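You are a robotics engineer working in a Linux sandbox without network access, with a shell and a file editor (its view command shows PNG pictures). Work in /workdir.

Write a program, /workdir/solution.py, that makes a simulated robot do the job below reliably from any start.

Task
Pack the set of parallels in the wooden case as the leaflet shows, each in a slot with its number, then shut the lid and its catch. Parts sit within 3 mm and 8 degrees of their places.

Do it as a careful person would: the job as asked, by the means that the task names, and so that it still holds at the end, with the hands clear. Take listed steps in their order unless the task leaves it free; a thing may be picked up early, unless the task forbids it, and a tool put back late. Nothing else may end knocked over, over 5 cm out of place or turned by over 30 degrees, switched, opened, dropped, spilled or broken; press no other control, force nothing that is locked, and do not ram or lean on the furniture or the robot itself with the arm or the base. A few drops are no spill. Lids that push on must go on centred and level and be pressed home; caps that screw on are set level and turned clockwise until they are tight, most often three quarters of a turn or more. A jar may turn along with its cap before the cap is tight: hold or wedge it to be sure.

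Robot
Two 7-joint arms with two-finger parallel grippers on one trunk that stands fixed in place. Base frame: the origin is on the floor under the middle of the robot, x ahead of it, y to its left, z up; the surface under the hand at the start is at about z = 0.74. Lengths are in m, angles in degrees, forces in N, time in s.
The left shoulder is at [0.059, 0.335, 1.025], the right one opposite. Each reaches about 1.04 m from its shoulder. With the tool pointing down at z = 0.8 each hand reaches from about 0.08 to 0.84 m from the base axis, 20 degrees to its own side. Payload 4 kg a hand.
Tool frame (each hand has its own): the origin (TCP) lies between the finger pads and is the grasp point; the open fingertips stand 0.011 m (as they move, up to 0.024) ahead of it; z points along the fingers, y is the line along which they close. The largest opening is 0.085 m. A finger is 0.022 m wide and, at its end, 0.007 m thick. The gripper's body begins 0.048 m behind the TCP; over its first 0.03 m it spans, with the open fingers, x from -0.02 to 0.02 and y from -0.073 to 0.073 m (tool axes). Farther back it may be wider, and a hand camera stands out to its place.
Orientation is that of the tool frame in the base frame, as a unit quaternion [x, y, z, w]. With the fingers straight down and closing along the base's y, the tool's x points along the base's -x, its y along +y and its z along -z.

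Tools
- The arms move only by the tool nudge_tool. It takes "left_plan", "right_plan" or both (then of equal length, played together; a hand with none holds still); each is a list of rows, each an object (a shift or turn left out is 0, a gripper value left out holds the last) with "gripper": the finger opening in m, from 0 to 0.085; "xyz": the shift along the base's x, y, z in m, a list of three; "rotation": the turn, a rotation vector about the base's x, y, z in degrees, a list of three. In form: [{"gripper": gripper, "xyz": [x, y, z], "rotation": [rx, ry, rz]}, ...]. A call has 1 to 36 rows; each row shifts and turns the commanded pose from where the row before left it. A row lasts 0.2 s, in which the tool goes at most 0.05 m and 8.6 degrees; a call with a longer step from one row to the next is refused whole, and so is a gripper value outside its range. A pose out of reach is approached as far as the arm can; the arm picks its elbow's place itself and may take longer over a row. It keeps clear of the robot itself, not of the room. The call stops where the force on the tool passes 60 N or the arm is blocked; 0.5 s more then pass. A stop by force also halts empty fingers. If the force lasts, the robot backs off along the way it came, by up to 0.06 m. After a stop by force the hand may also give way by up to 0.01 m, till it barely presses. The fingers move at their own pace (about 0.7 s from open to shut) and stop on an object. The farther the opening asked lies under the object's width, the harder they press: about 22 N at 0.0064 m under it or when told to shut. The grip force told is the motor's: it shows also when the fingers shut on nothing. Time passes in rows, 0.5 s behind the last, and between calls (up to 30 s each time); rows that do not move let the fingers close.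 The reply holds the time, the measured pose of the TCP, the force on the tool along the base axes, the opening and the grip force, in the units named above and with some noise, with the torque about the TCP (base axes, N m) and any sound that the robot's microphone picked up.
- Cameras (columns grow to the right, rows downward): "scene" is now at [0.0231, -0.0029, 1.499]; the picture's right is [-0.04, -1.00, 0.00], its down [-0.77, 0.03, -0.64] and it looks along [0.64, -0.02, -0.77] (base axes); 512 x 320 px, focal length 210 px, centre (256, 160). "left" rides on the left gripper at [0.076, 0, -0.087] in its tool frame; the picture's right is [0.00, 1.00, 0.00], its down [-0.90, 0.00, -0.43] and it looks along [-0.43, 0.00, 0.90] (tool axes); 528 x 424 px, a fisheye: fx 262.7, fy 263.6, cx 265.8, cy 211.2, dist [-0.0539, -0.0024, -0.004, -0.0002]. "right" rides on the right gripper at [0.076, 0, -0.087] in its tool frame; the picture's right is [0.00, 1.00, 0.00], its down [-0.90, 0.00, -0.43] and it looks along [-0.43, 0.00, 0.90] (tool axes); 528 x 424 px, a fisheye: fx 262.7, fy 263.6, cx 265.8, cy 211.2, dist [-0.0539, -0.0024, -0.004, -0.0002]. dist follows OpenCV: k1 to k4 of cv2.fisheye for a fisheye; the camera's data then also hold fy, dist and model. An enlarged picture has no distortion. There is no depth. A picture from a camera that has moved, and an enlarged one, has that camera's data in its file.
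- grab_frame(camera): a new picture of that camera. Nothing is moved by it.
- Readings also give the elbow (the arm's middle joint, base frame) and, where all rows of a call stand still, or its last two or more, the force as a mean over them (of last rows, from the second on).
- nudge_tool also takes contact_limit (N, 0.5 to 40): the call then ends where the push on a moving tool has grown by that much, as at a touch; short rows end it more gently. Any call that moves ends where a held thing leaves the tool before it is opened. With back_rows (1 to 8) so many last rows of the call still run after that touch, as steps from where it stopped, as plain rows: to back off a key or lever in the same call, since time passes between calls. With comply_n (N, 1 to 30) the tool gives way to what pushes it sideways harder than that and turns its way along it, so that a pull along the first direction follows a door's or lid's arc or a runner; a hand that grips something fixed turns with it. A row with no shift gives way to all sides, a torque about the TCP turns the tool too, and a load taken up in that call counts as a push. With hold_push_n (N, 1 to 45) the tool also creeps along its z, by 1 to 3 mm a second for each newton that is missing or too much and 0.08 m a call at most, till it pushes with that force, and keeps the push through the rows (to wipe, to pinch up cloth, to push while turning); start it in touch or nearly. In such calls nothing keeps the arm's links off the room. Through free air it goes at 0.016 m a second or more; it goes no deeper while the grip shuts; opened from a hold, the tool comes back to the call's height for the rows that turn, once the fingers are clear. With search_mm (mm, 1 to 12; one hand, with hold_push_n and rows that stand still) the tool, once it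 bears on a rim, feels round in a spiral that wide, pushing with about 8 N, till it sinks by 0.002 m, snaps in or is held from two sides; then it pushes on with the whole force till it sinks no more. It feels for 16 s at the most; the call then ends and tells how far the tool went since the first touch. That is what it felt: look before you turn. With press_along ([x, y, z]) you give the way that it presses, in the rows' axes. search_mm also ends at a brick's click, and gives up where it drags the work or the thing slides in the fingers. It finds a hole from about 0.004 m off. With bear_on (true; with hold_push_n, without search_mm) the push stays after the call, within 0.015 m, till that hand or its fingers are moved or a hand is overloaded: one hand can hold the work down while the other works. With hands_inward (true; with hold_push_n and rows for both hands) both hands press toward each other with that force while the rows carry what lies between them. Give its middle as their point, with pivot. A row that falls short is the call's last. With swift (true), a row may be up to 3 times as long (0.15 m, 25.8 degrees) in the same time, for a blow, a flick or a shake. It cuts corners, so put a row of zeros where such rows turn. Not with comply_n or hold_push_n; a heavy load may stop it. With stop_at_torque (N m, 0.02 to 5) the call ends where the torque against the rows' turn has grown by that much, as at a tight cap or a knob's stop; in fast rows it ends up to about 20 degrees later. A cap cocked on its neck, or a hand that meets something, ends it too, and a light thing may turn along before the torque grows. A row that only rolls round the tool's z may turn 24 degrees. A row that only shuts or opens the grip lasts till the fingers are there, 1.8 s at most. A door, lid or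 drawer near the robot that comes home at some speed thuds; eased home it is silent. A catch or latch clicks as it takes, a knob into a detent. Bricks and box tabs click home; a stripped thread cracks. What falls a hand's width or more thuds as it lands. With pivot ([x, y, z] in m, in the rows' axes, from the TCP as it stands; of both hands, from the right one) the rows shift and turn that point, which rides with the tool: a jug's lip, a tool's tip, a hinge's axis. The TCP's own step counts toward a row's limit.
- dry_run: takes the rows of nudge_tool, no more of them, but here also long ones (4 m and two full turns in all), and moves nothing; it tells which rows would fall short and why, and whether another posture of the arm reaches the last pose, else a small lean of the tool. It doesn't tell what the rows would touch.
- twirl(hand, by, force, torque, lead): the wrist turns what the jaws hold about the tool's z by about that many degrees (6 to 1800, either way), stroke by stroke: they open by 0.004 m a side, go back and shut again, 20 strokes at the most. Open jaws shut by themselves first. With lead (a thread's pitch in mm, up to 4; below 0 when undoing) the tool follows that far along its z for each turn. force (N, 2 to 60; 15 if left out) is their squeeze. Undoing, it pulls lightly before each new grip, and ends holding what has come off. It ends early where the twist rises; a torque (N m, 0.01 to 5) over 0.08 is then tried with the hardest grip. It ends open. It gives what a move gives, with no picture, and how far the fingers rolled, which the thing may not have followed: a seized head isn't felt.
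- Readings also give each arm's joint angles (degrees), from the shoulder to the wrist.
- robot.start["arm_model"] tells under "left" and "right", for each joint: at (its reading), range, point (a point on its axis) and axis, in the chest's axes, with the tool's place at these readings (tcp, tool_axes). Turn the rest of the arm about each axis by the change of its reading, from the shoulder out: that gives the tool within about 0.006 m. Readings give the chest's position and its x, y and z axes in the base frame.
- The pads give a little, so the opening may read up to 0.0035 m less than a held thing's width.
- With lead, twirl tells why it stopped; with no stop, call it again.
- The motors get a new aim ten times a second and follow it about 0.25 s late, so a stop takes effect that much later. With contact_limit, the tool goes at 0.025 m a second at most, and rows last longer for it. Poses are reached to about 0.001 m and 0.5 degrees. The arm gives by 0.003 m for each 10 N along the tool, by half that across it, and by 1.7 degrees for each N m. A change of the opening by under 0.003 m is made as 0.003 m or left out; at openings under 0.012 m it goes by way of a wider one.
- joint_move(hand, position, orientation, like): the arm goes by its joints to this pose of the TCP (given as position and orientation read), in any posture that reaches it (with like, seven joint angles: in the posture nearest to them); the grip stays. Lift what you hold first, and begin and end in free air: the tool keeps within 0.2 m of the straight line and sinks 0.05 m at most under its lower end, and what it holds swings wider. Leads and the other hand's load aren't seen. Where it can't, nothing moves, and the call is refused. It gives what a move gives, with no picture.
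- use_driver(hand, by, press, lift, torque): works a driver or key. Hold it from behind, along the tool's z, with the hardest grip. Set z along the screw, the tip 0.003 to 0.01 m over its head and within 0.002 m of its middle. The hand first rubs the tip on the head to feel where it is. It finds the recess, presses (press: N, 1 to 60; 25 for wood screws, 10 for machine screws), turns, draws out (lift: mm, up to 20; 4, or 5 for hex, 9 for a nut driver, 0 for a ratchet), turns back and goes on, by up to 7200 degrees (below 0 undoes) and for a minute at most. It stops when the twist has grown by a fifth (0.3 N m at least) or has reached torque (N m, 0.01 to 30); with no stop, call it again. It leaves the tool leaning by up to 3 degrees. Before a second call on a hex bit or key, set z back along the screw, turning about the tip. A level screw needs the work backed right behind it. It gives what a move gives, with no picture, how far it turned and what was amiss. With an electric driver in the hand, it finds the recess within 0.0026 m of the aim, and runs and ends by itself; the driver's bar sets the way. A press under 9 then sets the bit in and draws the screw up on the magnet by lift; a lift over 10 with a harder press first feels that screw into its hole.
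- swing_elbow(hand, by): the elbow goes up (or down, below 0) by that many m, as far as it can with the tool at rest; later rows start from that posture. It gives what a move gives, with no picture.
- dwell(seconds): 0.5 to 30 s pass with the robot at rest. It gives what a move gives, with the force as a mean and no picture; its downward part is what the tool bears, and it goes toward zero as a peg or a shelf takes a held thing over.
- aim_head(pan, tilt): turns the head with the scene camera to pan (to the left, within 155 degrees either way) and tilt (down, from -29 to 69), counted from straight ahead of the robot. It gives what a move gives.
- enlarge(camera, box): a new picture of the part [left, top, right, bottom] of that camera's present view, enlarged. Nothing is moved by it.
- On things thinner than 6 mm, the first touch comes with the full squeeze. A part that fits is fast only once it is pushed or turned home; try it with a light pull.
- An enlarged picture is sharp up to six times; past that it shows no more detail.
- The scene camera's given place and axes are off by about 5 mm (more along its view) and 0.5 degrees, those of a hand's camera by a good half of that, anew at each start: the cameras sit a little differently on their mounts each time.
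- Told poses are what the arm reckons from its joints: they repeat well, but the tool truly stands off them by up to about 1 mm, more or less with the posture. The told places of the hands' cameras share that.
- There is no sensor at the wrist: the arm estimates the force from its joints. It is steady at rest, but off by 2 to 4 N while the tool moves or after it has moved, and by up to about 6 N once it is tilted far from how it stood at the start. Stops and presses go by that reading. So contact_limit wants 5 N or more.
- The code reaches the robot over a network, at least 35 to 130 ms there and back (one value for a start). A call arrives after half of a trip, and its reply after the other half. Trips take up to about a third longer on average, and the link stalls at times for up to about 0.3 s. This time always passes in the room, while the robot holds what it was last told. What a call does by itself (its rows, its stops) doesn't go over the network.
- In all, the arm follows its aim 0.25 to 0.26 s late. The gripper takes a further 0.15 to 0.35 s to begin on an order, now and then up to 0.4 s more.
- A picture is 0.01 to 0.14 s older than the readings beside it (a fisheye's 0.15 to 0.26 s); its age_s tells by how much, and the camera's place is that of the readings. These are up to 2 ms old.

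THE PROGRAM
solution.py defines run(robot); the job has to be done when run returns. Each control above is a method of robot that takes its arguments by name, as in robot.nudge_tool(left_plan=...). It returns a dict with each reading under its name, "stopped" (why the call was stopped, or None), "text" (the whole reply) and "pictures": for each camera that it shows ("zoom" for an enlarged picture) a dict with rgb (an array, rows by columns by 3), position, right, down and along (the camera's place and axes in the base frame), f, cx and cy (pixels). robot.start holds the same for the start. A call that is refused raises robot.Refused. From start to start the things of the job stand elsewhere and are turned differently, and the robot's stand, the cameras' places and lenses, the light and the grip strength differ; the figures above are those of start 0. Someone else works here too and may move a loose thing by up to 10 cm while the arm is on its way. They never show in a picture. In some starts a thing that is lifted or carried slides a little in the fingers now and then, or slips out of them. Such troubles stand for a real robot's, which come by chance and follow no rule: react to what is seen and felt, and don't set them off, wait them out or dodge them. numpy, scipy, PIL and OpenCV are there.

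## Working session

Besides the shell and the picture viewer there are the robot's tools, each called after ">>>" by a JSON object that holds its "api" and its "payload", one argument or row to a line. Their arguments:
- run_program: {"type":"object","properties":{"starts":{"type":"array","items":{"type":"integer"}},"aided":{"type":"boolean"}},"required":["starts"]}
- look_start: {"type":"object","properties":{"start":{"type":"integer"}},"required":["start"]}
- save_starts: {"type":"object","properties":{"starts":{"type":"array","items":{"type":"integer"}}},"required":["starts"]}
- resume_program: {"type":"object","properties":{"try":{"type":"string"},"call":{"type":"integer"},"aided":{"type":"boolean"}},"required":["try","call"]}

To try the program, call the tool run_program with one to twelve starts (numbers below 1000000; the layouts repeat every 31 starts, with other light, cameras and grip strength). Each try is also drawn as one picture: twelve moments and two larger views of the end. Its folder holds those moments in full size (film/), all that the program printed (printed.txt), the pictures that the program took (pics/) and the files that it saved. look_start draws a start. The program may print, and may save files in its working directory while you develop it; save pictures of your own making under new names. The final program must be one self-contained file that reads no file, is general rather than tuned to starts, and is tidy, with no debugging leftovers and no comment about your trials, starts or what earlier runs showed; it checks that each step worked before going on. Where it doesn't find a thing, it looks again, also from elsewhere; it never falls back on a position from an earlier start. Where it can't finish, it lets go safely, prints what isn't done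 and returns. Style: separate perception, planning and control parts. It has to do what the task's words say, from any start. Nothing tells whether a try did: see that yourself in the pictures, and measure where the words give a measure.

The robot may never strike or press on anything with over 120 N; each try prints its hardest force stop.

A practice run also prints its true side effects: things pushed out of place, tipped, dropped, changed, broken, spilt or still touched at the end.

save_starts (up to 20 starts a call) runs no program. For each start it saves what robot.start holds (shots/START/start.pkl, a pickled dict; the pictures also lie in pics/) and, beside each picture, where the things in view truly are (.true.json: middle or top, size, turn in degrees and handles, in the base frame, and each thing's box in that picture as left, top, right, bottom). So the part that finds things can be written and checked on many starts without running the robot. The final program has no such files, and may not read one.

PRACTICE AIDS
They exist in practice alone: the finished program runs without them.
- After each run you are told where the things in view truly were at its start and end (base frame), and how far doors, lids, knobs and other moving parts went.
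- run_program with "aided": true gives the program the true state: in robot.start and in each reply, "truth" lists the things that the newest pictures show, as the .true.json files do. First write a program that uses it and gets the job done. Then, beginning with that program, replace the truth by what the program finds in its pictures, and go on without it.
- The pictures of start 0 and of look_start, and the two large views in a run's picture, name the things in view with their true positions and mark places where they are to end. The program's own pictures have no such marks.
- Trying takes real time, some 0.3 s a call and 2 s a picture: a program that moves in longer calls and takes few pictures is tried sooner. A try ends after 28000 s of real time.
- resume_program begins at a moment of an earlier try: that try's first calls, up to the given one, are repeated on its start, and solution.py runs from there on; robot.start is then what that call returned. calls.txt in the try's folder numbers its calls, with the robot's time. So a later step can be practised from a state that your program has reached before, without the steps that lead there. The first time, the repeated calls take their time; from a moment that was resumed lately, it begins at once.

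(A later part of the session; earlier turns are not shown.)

```bash
cd /workdir; cat src/22_plan_moves.py src/30_arm.py
```

```text
# ---- what stands on the bench ---------------------------------------------------------
@dataclass
class Bench:
    top: Box
    fixtures: list
    case: Frame
    parts: list = field(default_factory=list)
    lid: float = LID_OPEN

    def place_case(self, case):
        self.case = case
        for part in self.parts:
            if part.seat is not None:
                part.frame = case @ part.kind.seat(part.seat)

    def with_case_at(self, case):
        bench = replace(self, parts=[replace(part) for part in self.parts])
        bench.place_case(case)
        return bench

    def loose(self, *kinds):
        return [part for part in self.parts if part.seat is None and (not kinds or part.kind in kinds)]

    def free_seats(self, kind):
        return sorted(set(range(len(kind.seats))) - {p.seat for p in self.parts if p.kind is kind})

    def lid_boxes(self):
        return [box.grown(3 * MM) for box in lid_boxes(self.case, self.lid)]

    def boxes(self, without=None, lid=True):
        """Everything that a hand must keep clear of."""
        (x, y, _), edge = self.top.frame.p, self.top.half[1] + 40 * MM
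        floor = Frame.level(x, y, TABLE_Z)
        around = [Box.spanning(floor, [-self.top.half[0], -1, -0.2], [1, 1, 0]),
                  Box.spanning(floor, [-self.top.half[0], edge, 0], [1, 1, 0.08]),
                  Box.spanning(floor, [-self.top.half[0], -1, 0], [1, -edge, 0.08])]
        return (around + self.fixtures + [case_box(self.case)] + (self.lid_boxes() if lid else [])
                + [part.box() for part in self.parts if part is not without])


def rack_box(rack):
    return Box(rack.shifted(-RACK_SIZE[2] / 2 * UP), RACK_SIZE / 2)


def leaflet_box(low, high):
    """The leaflet, which leans back from its foot, with the stand behind it."""
    foot = Frame(np.array([low[0], low[1], TABLE_Z]), turn([0.0, LEAFLET_LEAN, 0.0]))
    return Box.spanning(foot, [-6 * MM, -15 * MM, 0], [0.17, high[1] - low[1] + 0.15, LEAFLET_HEIGHT])


# ---- taking and placing ---------------------------------------------------------------
HOVER, DOOR = 18 * MM, 55 * MM      # how far over its seat a part is looked at, and comes in


@dataclass
class Grip:
    tool: Frame                     # in the part's frame
    width: float
    cost: float

    @property
    def wide(self):
        return min(self.width + 13 * MM, FULL_OPENING)

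    @property
    def loose(self):
        return self.width + 6 * MM


@dataclass
class Move:
    reach: Reach
    part: Part
    grip: Grip
    start: Frame                    # the part's frame, turned the way in which it is gripped
    goal: Frame
    seat: int
    cost: float


def grips(kind):
    """Ways to pinch a part from above, the tool leaning in the plane of its pads."""
    sides = [(0.0, kind.top[1])] + ([(np.pi / 2, kind.top[0])] if kind is STONE else [])
    for (yaw, width), lean in itertools.product(sides, np.arange(-20, 41, 10) * DEG):
        axes = turn(yaw * UP) @ turn([0.0, -lean, 0.0]) @ FINGERS_DOWN
        corner = FINGER_WIDTH / 2 * abs(np.sin(lean))
        depth = min(12 * MM + corner, CAP_HEIGHT - 2 * MM if kind.is_round
                    else kind.height - RECESS_DEPTH - 1.5 * MM)
        tcp = (corner - depth) * UP - tip_reach(width) * axes[:, 2]
        yield Grip(Frame(tcp, axes), width, (lean / (30 * DEG)) ** 2 * (1 if lean > 0 else 3) + yaw / 4)


def like_frames(kind, frame):
    """The frames in which a part looks just as it does in this one."""
    return [frame @ Frame.level(0, 0, 0, a * DEG) for a in range(0, 360, 30 if kind.is_round else 180)]


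def rate(reach, tools, shifts, balls, boxes):
    """A cost for each tool frame; infinite where the arm can't make all the shifts from it."""
    poses = np.array([reach.pose(tool) for tool in tools])
    paths = poses[:, None] + np.c_[shifts, np.zeros((len(shifts), 3))]
    slack = reach.slack(paths.reshape(-1, 6)).reshape(len(tools), -1).min(axis=1)
    costs, usable = np.full(len(tools), np.inf), np.flatnonzero(slack > -0.1)
    if len(usable):
        room = np.min([reach.clearance(poses, balls, boxes) for poses in paths[usable].swapaxes(0, 1)], 0)
        cost = 0.5 * np.exp(-slack[usable] / 0.4) + np.exp(-np.maximum(room, 0) / (4 * MM))
        wound = np.abs(poses[usable, 3] - reach.outward(poses[usable]))
        costs[usable] = np.where(room > 0, cost + 0.04 * wound, np.inf)
    return costs


def best_turns(reach, kind, frame, some_grips, opening, shifts, boxes):
    """For each grip the cheapest of a frame's likes, as (cost, frame)."""
    frames, best = like_frames(kind, frame), []
    for _, group in itertools.groupby(some_grips, key=lambda grip: grip.width):
        group = list(group)
        tools = [like @ grip.tool for grip in group for like in frames]
        costs = rate(reach, tools, shifts, hand_balls(opening(group[0])), boxes).reshape(len(group), -1)
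        best += [(row.min(), frames[row.argmin()]) for row in costs]
    return best


def takings(reach, bench, part, some_grips):
    shifts = np.outer([0, 15 * MM, 30 * MM], UP)
    return best_turns(reach, part.kind, part.frame, some_grips, lambda grip: grip.wide, shifts,
                      bench.boxes(without=part))


def door_shift(case, goal):
    """From a seat to where the hand is free to rise, out from under the open lid."""
    return case.R @ np.array([0.0, min(0.0, 48 * MM - case.local(goal.p)[1]), DOOR])


def placings(reach, bench, part, goal, some_grips):
    door = door_shift(bench.case, goal) if case_box(bench.case).distance(goal.p) < 0.04 else DOOR * UP
    shifts = np.array([0 * UP, HOVER * UP, (HOVER * UP + door) / 2, door])
    return best_turns(reach, part.kind, goal, some_grips, lambda grip: grip.loose, shifts,
                      bench.boxes(without=part))


def moves_between(reach, bench, parts, goals):
    """The best move of one arm for each of some like parts to each goal: {seat: frame}."""
    all_grips = list(grips(parts[0].kind))
    ends = {seat: placings(reach, bench, parts[0], goal, all_grips) for seat, goal in goals.items()}
    for part in parts:
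        starts = takings(reach, bench, part, all_grips)
        far = abs(part.frame.p[1] - reach.shoulder[1])
        for seat, end in ends.items():
            move = min((Move(reach, part, grip, start, goal, seat, grip.cost + take + place + far)
                        for grip, (take, start), (place, goal) in zip(all_grips, starts, end)),
                       key=lambda move: move.cost)
            if np.isfinite(move.cost):
                yield move


def plan_moves(reaches, bench, kind):
    """The cheapest moves that bring the loose parts of a kind into its free seats."""
    parts = bench.loose(kind)
    goals = {seat: bench.case @ kind.seat(seat) for seat in bench.free_seats(kind)}
    if not parts:
        return []
    moves = [move for reach in reaches for move in moves_between(reach, bench, parts, goals)]
    for count in range(min(len(parts), len(goals)), 0, -1):
        sets = [some for some in itertools.combinations(moves, count)
                if len({move.part for move in some}) == len({move.seat for move in some}) == count]
        if sets:
            return list(min(sets, key=lambda some: sum(move.cost for move in some)))
    return []


def plan_relay(reaches, bench, part):
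    """A move to a free place on the bench, for a part that can't go straight into the case."""
    boxes = bench.boxes(without=part)[1:]
    spots = [np.array([x, y, TABLE_Z + part.kind.height])
             for x in np.arange(0.42, 0.7, 0.04) for y in np.arange(-0.4, 0.41, 0.04)]
    spots = [p for p in spots if bench.top.distance(p) < -55 * MM
             and min(box.distance(p) for box in boxes) > 65 * MM]
    spots.sort(key=lambda p: np.linalg.norm(p - part.frame.p) + 2 * abs(p[0] - 0.5))
    for spot, yaw in itertools.product(spots[:8], (0, np.pi / 2)):
        goal = Frame.level(*spot, yaw)
        later = replace(bench, parts=[Part(p.kind, goal) if p is part else p for p in bench.parts])
        moves = [move for reach in reaches for move in moves_between(reach, bench, [part], {None: goal})]
        if moves and plan_moves(reaches, later, part.kind):
            return min(moves, key=lambda move: move.cost)
    return None


# ======================================================================================
# Control
# ======================================================================================
class Arm:
    """One arm with its gripper and camera."""

    def __init__(self, robot, hand):
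        self.robot, self.hand, self.reading = robot, hand, robot.start
        model = robot.start['arm_model'][hand]
        chest = Frame(np.array(robot.start['chest position']), np.array(robot.start['chest axes']).T)
        self.reach = Reach(chest(model['point'][1]))
        self.side = np.sign(self.reach.shoulder[1])
        self.roll_sign = np.sign(np.dot(model['axis'][6], model['tool_axes'][2]))
        self.wide = View(robot.start['pictures'][hand])
        self.mount, self.tint = Frame(np.zeros(3)), bench_tint(self.wide)
        self.load = None                # a box in the tool's frame
        self.opening = float(self.read('grip_width'))
        self.aim = self.measured_pose()

    def read(self, name):
        return np.array(self.reading[f'{self.hand}_{name}'])

    @property
    def tool(self):
        return Frame(self.read('position'), Rotation.from_quat(self.read('orientation')).as_matrix())

    def measured_pose(self):
        roll = self.roll_sign * self.read('joint angles')[6] * DEG
        return frame_pose(self.tool, self.reach.outward(self.tool.p) - roll)

    def balls(self):
        points = np.zeros((0, 3)) if self.load is None else self.load.points(15 * MM)
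        return np.vstack([hand_balls(self.opening), np.c_[points, np.zeros(len(points))]])

    def play(self, poses, opening=None, **options):
        """Runs one row for each pose; tells whether it got to the end without a stop."""
        for first in range(0, len(poses), 36):
            part = np.vstack([self.aim, poses[first:first + 36]])
            axes = Rotation.from_matrix(pose_axes(part))
            turns = (axes[1:] * axes[:-1].inv()).as_rotvec(degrees=True)
            rows = [{'xyz': shift.tolist(), 'rotation': spin.tolist()}
                    for shift, spin in zip(np.diff(part[:, :3], axis=0), turns)]
            if opening is not None and first == 0:
                self.opening = rows[0]['gripper'] = float(opening)
            self.reading = self.robot.nudge_tool(**{f'{self.hand}_plan': rows}, **options)
            self.aim = part[-1]
            log(reply=self.reading, arm=self)
            if self.reading['stopped'] or 'out of reach' in self.reading['text']:
                self.aim = frame_pose(self.tool, self.measured_pose()[3])
                return False
        return True

    def rows_through(self, poses, speed):
        """Row poses along straight lines through the poses, eased at every corner."""
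        rows, start = [], self.aim
        for goal in poses:
            d = goal - start
            count = max(np.linalg.norm(d[:3]) / (0.2 * speed),
                        (abs(d[3]) + np.linalg.norm(d[4:])) / (8 * DEG))
            count = int(np.ceil(count)) + 1
            pace = np.minimum(np.minimum(np.arange(count), np.arange(count)[::-1]) + 1, 2.0)
            rows.extend(start + np.cumsum(pace)[:, None] / pace.sum() * d)
            start = goal
        return rows

    def follow(self, poses, speed=0.2, opening=None, rest=0, **options):
        rows = self.rows_through(poses, speed)
        return self.play(np.array(rows + rows[-1:] * rest), opening, **options)

    def steer(self, frames, speed=0.05, **options):
        """Takes the tool through nearby frames, making up for how far it lags behind its aim."""
        lag = self.aim - frame_pose(self.tool, self.aim[3])
        return self.follow([frame_pose(f, self.aim[3]) + lag for f in frames], speed, **options)

    def shift(self, by, speed=0.08, **options):
        return self.follow([self.aim + np.r_[by, 0, 0, 0]], speed, **options)

    def travel(self, goal, boxes, opening=None, rest=0):
        """Goes to a pose through free air."""
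        self.raise_elbow()
        balls = self.balls() if opening is None else np.vstack([self.balls(), hand_balls(opening)])
        route = find_route(self.reach, self.aim, goal, balls, boxes)
        if not self.follow(route, 0.2, opening, rest):
            raise Trouble(f'the {self.hand} arm was stopped on its way: {self.reading["stopped"]}')
        self.raise_elbow()

    def raise_elbow(self):
        poses = self.aim[None]
        sag = self.reach.joints(poses, pose_axes(poses))[0][0, 2] - self.read('elbow')[2]
        if sag > 0.03:
            self.reading = self.robot.swing_elbow(hand=self.hand, by=float(sag))

    def grip(self, opening):
        """Sets the fingers' opening, and tells where they came to rest."""
        self.play(np.array([self.aim] * 2), opening)
        self.opening = max(opening, float(self.read('grip_width')))
        return float(self.read('grip_width'))

    def view(self, picture):
        return View(picture, self.mount, self.tint)

    def placed(self, picture):
        """The picture with its camera's place reckoned from this arm's own tool."""
        axes = np.array([picture['right'], picture['down'], picture['along']]).T @ CAMERA_AXES.T
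        log(picture=picture, arm=self)
        return {**picture, 'position': self.tool.p + axes @ CAMERA_PLACE}

    def look(self):
        return self.view(self.placed(self.robot.grab_frame(camera=self.hand)['pictures'][self.hand]))

    def zoom(self, points):
        """An enlarged picture of the points."""
        camera = self.tool @ Frame(CAMERA_PLACE, CAMERA_AXES) @ self.mount
        pixels = self.wide.pixels(camera.local(points))
        size = np.array(self.wide.rgb.shape[1::-1])
        low, high = np.clip(pixels.min(axis=0), 0, size), np.clip(pixels.max(axis=0), 0, size)
        half = np.clip((high - low).max() / 2 + 4, 30, size.min() / 2 - 1)
        middle = np.clip((low + high) / 2, half, size - half)
        box = [int(v) for v in np.r_[middle - half, middle + half]]
        return self.view(self.placed(self.robot.enlarge(camera=self.hand, box=box)['pictures']['zoom']))
```

```bash
cd /workdir; cat src/40_survey.py src/50_pack.py; cat dev/log.py dev/exp4.py dev/lib.py dev/build.sh dev/exp2.py
```

```text
class Scout:
    """Moves the hands' cameras about to find out where things are."""

    def __init__(self, robot):
        self.arms = [Arm(robot, 'left'), Arm(robot, 'right')]
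        self.reaches = [arm.reach for arm in self.arms]
        self.bench, self.racks, self.busy = None, [], None

    # ---- sharing the room ----
    def overlook(self, arm, x, y, lean=20 * DEG, height=0.45):
        """The pose that puts a hand's camera high over a place of the bench."""
        eye = np.array([x, y, TABLE_Z + height])
        pose = np.r_[eye, 0.0, lean * heading(arm.reach.outward(eye))[:2]]
        pose[:3] -= pose_axes(pose)[0] @ CAMERA_PLACE
        return pose

    def rest_pose(self, arm):
        return np.array([0.42, 0.48 * arm.side, TABLE_Z + 0.33, 0.0, 0.0, 0.0])

    def use(self, arm):
        """Takes the other arm out of the way."""
        for other in self.arms:
            if other is not arm and pose_distance(other.aim, self.rest_pose(other)) > 0.02:
                other.travel(self.rest_pose(other), self.bench.boxes())
        return arm

    def arm_of(self, reach):
        return self.use(self.arms[self.reaches.index(reach)])

    def nearest_arms(self, point):
        return sorted(self.arms, key=lambda arm: abs(point[1] - arm.reach.shoulder[1]))

    def close_views(self, arm, points, height, yaws=None):
        """Enlarged pictures of the points, each from another side than the last."""
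        boxes, tried = self.bench.boxes(), []
        for pose in vantages(arm.reach, arm.aim, points, height, arm.balls(), boxes,
                             self.bench.lid_boxes(), yaws):
            if all(pose_distance(pose, other) > 0.07 for other in tried):
                tried.append(pose)
                self.use(arm).travel(pose, boxes, rest=2)
                yield arm.zoom(points)
            if len(tried) == 3:
                return

    # ---- the first look round ----
    def survey(self):
        views = [(arm, arm.wide.picture) for arm in self.arms]
        for arm in self.arms:
            high = np.r_[arm.aim[:2], TABLE_Z + 0.36, arm.aim[3:]]
            arm.follow([high, self.overlook(arm, 0.65, 0.33 * arm.side)], rest=1)
            views.append((arm, arm.look().picture))
        left = self.arms[0]
        for x, y in ((0.68, 0.03), (0.76, 0.1), (0.6, 0.0)):
            left.follow([self.overlook(left, x, y)], rest=1)
            views.append((left, left.look().picture))
            case = find_case(left.view(views[-1][1]))
            if case is not None:
                break
        else:
            raise Trouble('the case was not found')
        maps = [BenchMap(arm.view(picture), case) for arm, picture in views]
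        self.lay_out(maps, case)
        for arm in self.arms:
            self.calibrate(arm)
        for rack in self.racks:
            self.read_rack(rack)

    def lay_out(self, maps, case):
        """Sets up the bench from wide pictures."""
        green = np.vstack([m.top() for m in maps[2:]])
        low, high = np.percentile(green, [0.2, 99.8], axis=0)
        top = Box.spanning(Frame(np.zeros(3)), np.r_[low, 0], np.r_[high, 2])
        feet = [foot for foot in (m.leaflet(top) for m in maps[2:]) if foot is not None]
        for _, rack in sorted((found for m in maps for found in m.racks()), key=lambda f: -f[0]):
            if all(np.linalg.norm(rack.p - other.p) > 0.1 for other in self.racks):
                self.racks.append(rack)
        fixtures = [rack_box(rack) for rack in self.racks]
        if feet:
            fixtures.append(leaflet_box(*max(feet, key=lambda f: f[1][1] - f[0][1])))
        self.bench = Bench(top, fixtures, case)
        for kind, find in ((STONE, BenchMap.stones), (BOTTLE, BenchMap.bottles)):
            found = [found for m in maps for found in find(m)]
            if found:
                self.bench.parts.append(Part(kind, max(found, key=lambda f: f[0])[1]))
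        log('LAY', low, high, [r.p for r in self.racks], feet, [(p.kind.name, p.frame.p) for p in self.bench.parts])

    def calibrate(self, arm):
        """Finds how a hand's camera sits on its mount, by the case as seen from two sides."""
        out, views, cases = arm.reach.outward(self.bench.case.p), [], []
        for side in (1, -1):
            points = self.bench.case(1.15 * ARROWS[[0, 7, 24, 31]])
            for view in self.close_views(arm, points, 0.2, out + side * np.arange(70, 111, 20) * DEG):
                _, case = match_insert(view, self.bench.case, 0.15, np.arange(-2, 2.1, 1) * DEG, MM)
                case = refine_case(view, case, least=10)
                if case is not None:
                    views.append(view)
                    cases.append(case)
                    break
            else:
                raise Trouble('the case could not be seen closely')
        arm.mount, case = fit_mount(views, cases)
        self.bench.place_case(case)
        log('CAL', arm.hand, arm.mount.p / MM, Rotation.from_matrix(arm.mount.R).as_rotvec(degrees=True), case.p, case.yaw / DEG)

    def read_rack(self, rack):
        """Notes the parallels that stand in a rack."""
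        arm, best = self.nearest_arms(rack.p)[0], []
        points = Box(rack.shifted(20 * MM * UP), np.array([0.13, 0.055, 0.0])).points()
        for view in self.close_views(arm, points, 0.24):
            best = max(best, find_parallels(view, rack), key=len)
            if len(best) == len(SIZES):
                break
        self.bench.parts += best
        log('RACK', [(p.kind.name[:2], p.frame.p.round(4).tolist()) for p in best])


def way_in(kind, goal, lead):
    """The frames by which a part enters its seat: one bottom corner first, then level."""
    length = kind.size[0]
    corner = np.array([lead * length / 2, 0.0, -kind.height])

    def stage(inset, depth, tilt):
        tilted = Frame(np.zeros(3)).turned([0.0, lead * tilt, 0.0], corner)
        return goal @ tilted.shifted([-lead * inset, 0.0, RECESS_DEPTH - depth])

    if kind.is_round:
        return [stage(0, depth * MM, 0) for depth in (-6, -3.5, -1, 3)]
    tilt = 6 * MM / length
    return [stage(2.5 * MM, -2.5 * MM, tilt), stage(2.5 * MM, 3 * MM, tilt),
            stage(-0.9 * MM, 3 * MM, tilt), stage(-0.9 * MM, 3 * MM, 0)]


class Packer(Scout):
    def take(self, arm, move):
        part, grip, kind = move.part, move.grip, move.part.kind
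        above = (move.start @ grip.tool).shifted(27 * MM * UP)
        arm.travel(arm.reach.pose(above), self.bench.boxes(), grip.wide, rest=2)
        view = arm.zoom(kind.box(move.start).grown(9 * MM).points())
        frame = locate(view, kind, move.start, 10 * MM, np.arange(-6, 7, 3) * DEG if kind is STONE else [0.0])
        if frame is None:
            raise Trouble(f'the {kind.name} is not where it was')
        log('TAKE', kind.name, arm.hand, show(move.start.inverse() @ frame), 'cost', round(move.cost, 2))
        part.frame = Frame.level(*frame.p[:2], move.start.p[2], frame.yaw)
        tool = part.frame @ grip.tool
        if not arm.steer([tool.shifted(18 * MM * UP), tool], contact_limit=12, rest=1):
            raise Trouble(f'the fingers met something at the {kind.name}')
        held = arm.tool.inverse() @ part.frame
        width = arm.grip(0.0)
        log(' grip', width, arm.read('wrist_force'), show(held.inverse() @ grip.tool.inverse()))
        if not -4 * MM < width - grip.width < 2 * MM or width < 1 * MM:
            raise Trouble(f'the {kind.name} is not in the fingers')
        held = grip.tool.inverse().shifted(held.p * [1, 0, 1] - grip.tool.inverse().p * [1, 0, 1])
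        arm.load = kind.box(held)
        arm.shift(27 * MM * UP)
        return held

    def watch(self, arm, kind, held, goal):
        """Measures the case and the held part in one picture."""
        case = self.bench.case
        ahead = goal.p + 25 * MM * unit(arm.tool.R[:, 0] * [1, 1, 0])
        near = ARROWS[np.argsort(np.linalg.norm(case(ARROWS) - ahead, axis=1))[:9]]
        view = arm.zoom(np.vstack([case(near + 8 * MM * unit(near - near.mean(axis=0))),
                                   kind.box(arm.tool @ held).grown(6 * MM).points()]))
        seen = refine_case(view, case)
        freedom = np.array([3 * MM, 1.5 * MM, 1.5 * MM, 0.05 * DEG, 0.5 * DEG, 0.7 * DEG])
        frame, share = fit_part(view, kind, arm.tool @ held, freedom, 5 * MM)
        log(' watch', None if seen is None else show(case.inverse() @ seen), show((arm.tool @ held).inverse() @ frame), round(share, 2))
        if seen is None:
            raise Trouble('the case is not where it was')
        return seen, arm.tool.inverse() @ frame

    def put(self, arm, move, held):
        part, kind, bench = move.part, move.part.kind, self.bench
        seat = bench.case.inverse() @ move.goal
        door = move.goal.shifted(door_shift(bench.case, move.goal))
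        arm.travel(arm.reach.pose(door @ held.inverse()), bench.boxes(without=part), rest=1)
        arm.look()
        log(' door', arm.read('grip_width'))
        arm.steer([move.goal.shifted(HOVER * UP) @ held.inverse()], rest=2, contact_limit=12)
        case, held = self.watch(arm, kind, held, move.goal)
        bench.place_case(case)
        goal = case @ seat
        stages = [stage @ held.inverse() for stage in way_in(kind, goal, 1)]
        for k, stage in enumerate(stages):
            ok = arm.steer([stage], 0.02, rest=1, contact_limit=10)
            log('  stage', k, ok, show(held.inverse() @ stage.inverse() @ arm.tool @ held), arm.read('wrist_force'))
        ok = arm.steer([goal.shifted(-3.5 * MM * UP) @ held.inverse()], 0.02, rest=1, contact_limit=8)
        log(' seat', ok, show(goal.inverse() @ arm.tool @ held), arm.read('wrist_force'))
        arm.grip(move.grip.loose)
        arm.load, part.seat = None, move.seat
        bench.place_case(case)
        arm.shift(HOVER * UP, rest=2)
        case, lies = self.watch(arm, kind, arm.tool.inverse() @ goal, goal)
        log(' lies', show((case @ seat).inverse() @ arm.tool @ lies), arm.reading['time_s'])
        arm.shift(door_shift(bench.case, goal) - HOVER * UP)

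    def pack(self, kind):
        while self.bench.loose(kind):
            moves = plan_moves(self.reaches, self.bench, kind)
            if not moves:
                raise Trouble(f'the {kind.name} is out of reach')
            move = max(moves, key=lambda move: self.arms[self.reaches.index(move.reach)] is self.busy)
            self.busy = self.arm_of(move.reach)
            self.put(self.busy, move, self.take(self.busy, move))




import pickle, time
np.set_printoptions(precision=4, suppress=True, linewidth=200, legacy='1.25')
LOG = {'file': open('log.txt', 'w', buffering=1), 'n': 0, 'time': 0.0}


def show(frame):
    if frame is None: return None
    return np.r_[frame.p / MM, Rotation.from_matrix(frame.R).as_rotvec(degrees=True)].round(1).tolist()


def log(*words, fit=None, picture=None, arm=None, reply=None):
    if reply is not None:
        LOG['time'] = reply['time_s']
        heard = [l for l in reply['text'].split('\n') if 'heard' in l]
        stop = reply['stopped'] and 'changed by as much' not in reply['stopped']
        if stop or heard or 'out of reach' in reply['text']:
            words = ('!!', arm.hand, reply['stopped'], heard, 'out of reach' in reply['text'] and 'OUT OF REACH', arm.read('joint angles'))
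    if picture is not None:
        LOG['n'] += 1
        meta = {k: v for k, v in picture.items() if k != 'rgb'}
        pickle.dump((meta, arm.hand, (arm.tool.p, arm.tool.R), (arm.mount.p, arm.mount.R), arm.tint), open(f'v{LOG["n"]:03d}.pkl', 'wb'))
    if words:
        print(f'{LOG["time"]:6.1f} v{LOG["n"]:03d}', *words, file=LOG['file'])
def run(robot):
    job = Packer(robot)
    try:
        job.survey()
        for kind in (BOTTLE, STONE, *PARALLELS.values()):
            while job.bench.loose(kind):
                moves = plan_moves(job.reaches, job.bench, kind)
                if not moves:
                    log('SKIP', kind.name, [p.frame.p for p in job.bench.loose(kind)]); break
                move = max(moves, key=lambda move: job.arms[job.reaches.index(move.reach)] is job.busy)
                arm = job.busy = job.arm_of(move.reach)
                try:
                    job.put(arm, move, job.take(arm, move))
                except Trouble as e:
                    log('TROUBLE', e, arm.tool.p, arm.read('grip_width'))
                    arm.look()
                    if 'case' in str(e): raise
                    arm.load = None
                    arm.shift(50 * MM * UP, opening=0.03, rest=4)
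                    arm.look()
                    job.bench.parts.remove(move.part)
    except Trouble as e:
        print('TROUBLE', e); log('TROUBLE', e)
import sys,json,glob,pickle,cv2,numpy as np
np.set_printoptions(precision=4,suppress=True,linewidth=200)
for f in sorted(glob.glob('/workdir/src/*.py')): exec(compile(open(f).read(),f,'exec'))
def pic(path):
    path=path[:-4] if path.endswith('.png') else path
    d=json.load(open(path+'.json')); d={k:(np.array(v) if isinstance(v,list) else v) for k,v in d.items()}
    d['rgb']=cv2.imread(path+'.png')[:,:,::-1].copy(); return d
def draw_box(im,view,box,col=(0,0,255),s=1):
    c=np.array(list(itertools.product(*[(-h,h) for h in box.half])))
    for i in range(8):
        for j in range(i):
            if (c[i]!=c[j]).sum()==1:
                u=(view.project(box.frame(np.linspace(c[i],c[j],12)))+0.5)*s-0.5
                cv2.polylines(im,[(u*16).astype(np.int32)],False,col,1,cv2.LINE_AA,4)
def bgr(view,s=1): return cv2.resize(view.rgb[:,:,::-1].copy(),None,fx=s,fy=s,interpolation=cv2.INTER_CUBIC)
def log(*a,**k):
    if 'fit' in k: globals()['DEBUG']=k['fit']
def show(frame):
    return None if frame is None else np.r_[frame.p / MM, Rotation.from_matrix(frame.R).as_rotvec(degrees=True)].round(2).tolist()
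def pngs(run): return [f for f in sorted(glob.glob(f'/workdir/runs/{run}/pics/*.png'),key=lambda f:int(f.split('/')[-1].split('_')[0])) if not f.split('/')[-1].startswith('000')]
def vload(run,n):
    """view number n of a run as the program had it: (view, tool)"""
    meta,hand,tool,mount,tint=pickle.load(open(f'/workdir/runs/{run}/v{n:03d}.pkl','rb')); tool=Frame(*tool)
    axes=np.array([meta['right'],meta['down'],meta['along']]).T@CAMERA_AXES.T
    p={**meta,'rgb':cv2.imread(pngs(run)[n-1])[:,:,::-1].copy(),'position':tool.p+axes@CAMERA_PLACE}
    return View(p,Frame(*mount),tint),tool
def draw_fit(im,view,s=1,k=0):
    outlines,frame,sup=DEBUG; o=outlines[k]; sup=sup[sum(len(x) for x in outlines[:k]):]
    for p,v in zip(view.project(frame(o[:,0])),sup): cv2.circle(im,tuple((((p+.5)*s-.5)*16).astype(int)),24,(0,int(255*min(1,v*2)),int(255*max(0,1-v*2))),-1,cv2.LINE_AA,4)
#!/bin/bash
# build.sh [extra files...]: joins src/*.py (+ extras) into solution.py
cd /workdir; cat src/*.py "$@" > solution.py; python3 -m py_compile solution.py && wc -l solution.py
python3 dev/names.py

import pickle, time
def run(robot):
    arms={h:Arm(robot,h) for h in('left','right')}
    TABLE=[Box.spanning(Frame(np.zeros(3)),[0.2,-1,0],[1.5,1,TABLE_Z])]
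    SKY=TABLE+[Box.spanning(Frame(np.zeros(3)),[0.35,-0.45,0],[1.5,0.6,1.03])]
    def eye(arm,x,y,z,lean):
        out=arm.reach.outward([x,y,z]); pose=np.r_[x,y,z,0,lean*DEG*heading(out)[:2]]
        pose[:3]-=pose_axes(pose)[0]@CAMERA_PLACE; return pose
    for h,a in arms.items():
        s=1 if h=='left' else -1
        up=a.aim.copy(); up[2]=1.10; a.follow([up,eye(a,0.58,0.33*s,1.19,5)],rest=1); a.look()
    L,R=arms['left'],arms['right']; home={h:a.aim.copy() for h,a in arms.items()}
    R.travel(eye(R,0.68,-0.02,1.18,15),SKY,rest=1)
    case=find_case(R.look()); print(case.p,case.yaw/DEG)
    lid=lid_boxes(case,LID_OPEN)
    low=[Box.spanning(Frame(np.zeros(3)),[0.3,-0.6,0],[1.5,0.6,0.80])]
    boxes=TABLE+lid+low
    pts=case(ARROWS[[0,7,24,31]]*1.15); out=R.reach.outward(case.p); views=[];cases=[]
    for yaws in (np.array([60,80,100,120]),-np.array([60,80,100,120])):
        R.travel(next(vantages(R.reach,R.aim,pts,0.24,R.balls(),boxes,lid,out+yaws*DEG)),boxes,rest=2)
        v=R.zoom(pts); sc,c=match_insert(v,case,0.15,np.arange(-2,2.1,0.5)*DEG,1*MM); views.append(v); cases.append(refine_case(v,c))
    R.mount,case,e=fit_mount(views,cases); print(case.p,case.yaw/DEG)
    # left watches from the near side
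    L.travel(np.r_[0.36,0.22,0.93,150*DEG,25*DEG,-20*DEG],boxes,rest=1)
    front=-case.R[:,1]; yaw=azimuth(front); o=R.reach.outward(case.p); yaw=o+wrap(yaw-o)
    def at(tip,lean):
        pose=np.r_[tip,yaw,lean*front[:2]]; pose[:3]-=pose_axes(pose)[0][:,2]*tip_reach(0); return pose
    def arc(th,gap=0.0):
        lean=np.clip(th-70*DEG,0,30*DEG)
        rise=11*MM*abs(np.sin(th-lean))
        return at(lid_frame(case,th)([0,-178*MM,LID_DEPTH+rise+gap]),lean)
    def say(n,a=R): print(n,a.reading['time_s'],a.reading['stopped'],a.read('wrist_force'),[l for l in a.reading['text'].split('\n') if 'ound' in l or 'click' in l or 'thud' in l])
    R.grip(0.0)
    R.travel(arc(100*DEG,18*MM),boxes,rest=2); say('behind'); L.look()
    th0=100
    for th in (85,72,60,45,25):
        R.follow([arc(t*DEG) for t in np.linspace(th0,th,5)],0.05,rest=2,contact_limit=15); say(th)
        R.follow([arc(th*DEG,15*MM)],0.05,rest=5); say('back'); L.look(); th0=th
    R.follow([arc(t*DEG) for t in np.linspace(th0,-2,6)],0.05,rest=2,contact_limit=10); say('shut'); print(case.local(R.tool([0,0,tip_reach(0)]))/MM)
    R.follow([arc(0,40*MM)],0.05); L.look()
    pivot=np.array([0,HINGE[1]-HASP_PIVOT[0],HASP_PIVOT[1]])
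    def hasp(a,gap=0.0,r=24*MM):
        d=np.array([0,-np.sin(a),-np.cos(a)]); n=np.array([0,-np.cos(a),np.sin(a)])
        return at(case(pivot+r*d+(2*MM+gap)*n+[0,-11*MM,0]),0.0)
    up=hasp(90*DEG,50*MM); R.follow([up],0.1,rest=2); R.zoom(case(pivot+np.array([[-.04,-.06,-.03],[.04,.03,.03]]))); 
    cz=lambda: L.zoom(case(pivot+np.array([[-.04,-.06,-.04],[.04,.03,.04]])))
    cz()
    a0=90
    R.follow([hasp(a0*DEG,8*MM)],0.1)
    for a in (60,30,10,-8):
        R.follow([hasp(t*DEG) for t in np.linspace(a0,a,4)],0.03,rest=2,contact_limit=15); say(f'hasp{a}'); print(case.local(R.tool([0,0,tip_reach(0)]))/MM); cz(); a0=a
    R.follow([hasp(0,15*MM)],0.05,rest=3); cz()
    R.follow([hasp(0,15*MM)+[0,0,0.1,0,0,0]],0.1,rest=3); cz()
```

```bash
cd /workdir; cat dev/layouts.py; python3 dev/layouts.py; cat dev/sim.py; cat /tmp/t2.py /tmp/t6.py; ls runs/008_start21 runs/008_start21/pics; cat runs/008_start21/printed.txt
```

```text
import json,glob,numpy as np
def layout(s):
    case=None; P={}
    for f in glob.glob(f'/workdir/shots/{s}/pics/*.true.json'):
        for t in json.load(open(f))['things']:
            if 'case' in t['name']: case=t
            elif 'parallel' in t['name']: P[tuple(t['centre'][:2])]=t
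    xs=[k[0] for k in P]; ys=[k[1] for k in P]
    return case['centre'][0],case['centre'][1],case['yaw'],min(xs),max(ys),P
if __name__=='__main__':
    for s in range(31):
        L=layout(s); print(s,L[:5])
0 (0.636, 0.026, -177.0, 0.536, 0.295)
1 (0.679, -0.017, 82.0, 0.536, 0.245)
2 (0.676, 0.027, 79.0, 0.486, 0.295)
3 (0.68, 0.015, 36.0, 0.486, 0.295)
4 (0.733, -0.041, 87.0, 0.486, 0.245)
5 (0.692, 0.086, 178.0, 0.536, 0.345)
6 (0.669, -0.057, -2.0, 0.486, 0.295)
7 (0.62, 0.006, -12.0, 0.486, 0.295)
8 (0.722, -0.113, 150.0, 0.486, 0.195)
9 (0.62, 0.036, -172.0, 0.486, 0.295)
10 (0.684, -0.003, 165.0, 0.486, 0.295)
11 (0.616, 0.033, 170.0, 0.486, 0.345)
12 (0.597, -0.014, -7.0, 0.486, 0.295)
13 (0.664, 0.036, 176.0, 0.486, 0.295)
14 (0.636, -0.011, 103.0, 0.486, 0.295)
15 (0.609, 0.131, 93.0, 0.486, 0.345)
16 (0.629, -0.021, -25.0, 0.486, 0.295)
17 (0.704, 0.065, 28.0, 0.486, 0.345)
18 (0.638, -0.013, 179.0, 0.486, 0.245)
19 (0.774, -0.021, 102.0, 0.486, 0.245)
20 (0.68, 0.027, 178.0, 0.486, 0.245)
21 (0.578, 0.048, 175.0, 0.486, 0.295)
22 (0.694, -0.005, 87.0, 0.486, 0.295)
23 (0.602, -0.006, 27.0, 0.486, 0.295)
24 (0.692, -0.035, -22.0, 0.536, 0.245)
25 (0.778, -0.002, 127.0, 0.486, 0.295)
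26 (0.495, -0.036, 89.0, 0.386, 0.195)
27 (0.653, 0.096, 160.0, 0.486, 0.345)
28 (0.577, -0.047, -8.0, 0.486, 0.195)
29 (0.667, -0.006, 126.0, 0.486, 0.295)
30 (0.663, -0.046, 81.0, 0.536, 0.245)
# offline planning on the known layouts
exec(open('/workdir/dev/lib.py').read())
sys.path.insert(0,'/workdir/dev'); from layouts import layout
import time
REACHES=[Reach([0.059,0.335,1.025]),Reach([0.059,-0.335,1.025])]
def bench_of(s):
    cx,cy,yaw,x0,yl,_=layout(s)
    case=Frame.level(cx,cy,INSERT_Z,yaw*DEG)@Frame(np.array([0,0.003,0]))
    top=Box.spanning(Frame(np.zeros(3)),[x0-0.09,yl-0.70,0],[x0+0.51,yl+0.26,2])
    racks=[Frame.level(x0+0.112,y,TABLE_Z+0.015) for y in (yl,yl-0.54)]
    b=Bench(top,[rack_box(r) for r in racks]+[leaflet_box([x0+0.295,yl-0.085],[0,yl+0.26])],case)
    for y,order in ((yl,(26,18,38,22,34,46,30,42)),(yl-0.54,(22,30,18,42,26,38,46,34))):
        for k,size in enumerate(order): b.parts.append(Part(PARALLELS[size],Frame.level(x0+0.032*k,y,RACK_FLOOR_Z+size*MM,np.pi/2)))
    return b
exec(open('/workdir/dev/lib.py').read())
import re,time
RUNS=sorted(r.split('/')[-1] for r in glob.glob('/workdir/runs/01[13]_*') if not r.endswith('42'))
def watches(run):
    case=None; kind=None
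    for l in open(f'/workdir/runs/{run}/log.txt'):
        w=l.split()
        if w[2]=='CAL':
            m=re.findall(r'\[([^\]]*)\]',l); case=Frame.level(*map(float,m[2].split()),float(w[-1])*DEG)
        if w[2]=='TAKE': kind=PARALLELS[int(w[3])] if w[3].isdigit() else (BOTTLE if w[3]=='oil' else STONE); first=True
        if w[2]=='watch':
            v,tool=vload(run,int(w[1][1:]))
            if w[3]!='None':
                d=np.array(eval(re.findall(r'\[[^\]]*\]',l)[0])); case=case@Frame(d[:3]*MM,turn(d[3:]*DEG))
            seats=[case@kind.seat(k) for k in range(len(kind.seats))]
            g=min(seats,key=lambda s:np.linalg.norm(s.p-tool.p))
            if g.R[:,0]@tool.R[:,0]<0: g=g@Frame.level(0,0,0,np.pi)
            yield int(w[1][1:]),v,tool,case,kind,(g.shifted(HOVER*UP) if first else g),first
            first=False
exec(open('/workdir/dev/lib.py').read())
import re
for run in ('011_start7','011_start13','011_start16','011_start23','011_start0','011_start12'):
    L=open(f'/workdir/runs/{run}/log.txt').read().split('\n')
    lay=[l for l in L if 'LAY' in l][0]
    racks=[np.array(list(map(float,m.split(',')))) for m in re.findall(r'array\(\[([^\]]*0\.755 *)\]\)',lay)][:2]
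    for l in L:
        if 'RACK' in l:
            v,tool=vload(run,int(l.split()[1][1:]))
            r=min(racks,key=lambda r:np.linalg.norm(r-tool.p))
            ps=find_parallels(v,Frame(r)); print(run,sorted(p.kind.name[:2] for p in ps))
runs/008_start21:
calls.txt
film
film.png
pics
printed.txt
solution.py

runs/008_start21/pics:
000_left.json
000_left.png
000_right.json
000_right.png
000_scene.json
000_scene.png
003_left.json
003_left.png
006_right.json
006_right.png
008_right.json
008_right.png
011_zoom.json
011_zoom.png
014_zoom.json
014_zoom.png
020_left.json
020_left.png
024_left.json
024_left.png
028_left.json
028_left.png
032_left.json
032_left.png
036_left.json
036_left.png
040_left.json
040_left.png
044_left.json
044_left.png
046_zoom.json
046_zoom.png
047_zoom.json
047_zoom.png
051_zoom.json
051_zoom.png
054_zoom.json
054_zoom.png
056_zoom.json
056_zoom.png
058_zoom.json
058_zoom.png
061_zoom.json
061_zoom.png
063_zoom.json
063_zoom.png
[0.57773793 0.05525825 0.768     ] 174.99999999999997
[0.57783575 0.04656898 0.768     ] 175.40855134538367
behind 42.9 None [ 3.6 -2.1 -0.2] []
85 48.0 None [ 2.4 -1.9  1.5] []
back 50.4 None [ 2.3 -2.6 -0.9] []
72 55.4 None [ 2.2 -3.6 -0.4] []
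back 57.7 None [ 1.8 -2.9  0.1] []
60 62.8 None [ 1.8 -2.1 -0.3] ['heard: thud']
back 65.1 None [ 0.8 -1.8 -0.6] []
45 70.1 None [ 1.  -2.5 -0.4] []
back 72.5 None [ 2.1 -2.5 -0.2] []
25 77.7 None [ 1.9 -1.5 -0.3] []
back 80.1 None [ 1.9 -1.2  0. ] []
shut 86.2 stopped in row 25 (right hand): the force on the tool changed by as much as was asked; the commanded pose now lies on the row's line, as far along as the tool got [ 0.7 -2.8  1.9] []
[ -3.94158108 -81.64625674  50.40386197]
hasp60 93.6 None [ 1.9 -0.1  0.9] []
[   2.00420759 -130.74929277   26.5045759 ]
hasp30 97.1 None [ 1.1 -0.4  0.9] []
[  -0.2374072  -124.08274931   -2.0959952 ]
hasp10 99.5 None [ 1.4 -1.7  0.7] []
[  -0.60640513 -116.98952434   -5.1959952 ]
hasp-8 101.9 None [4.8 4.9 0.4] ['heard: click']
[   0.48510187 -113.08964823   -4.19599516]
```

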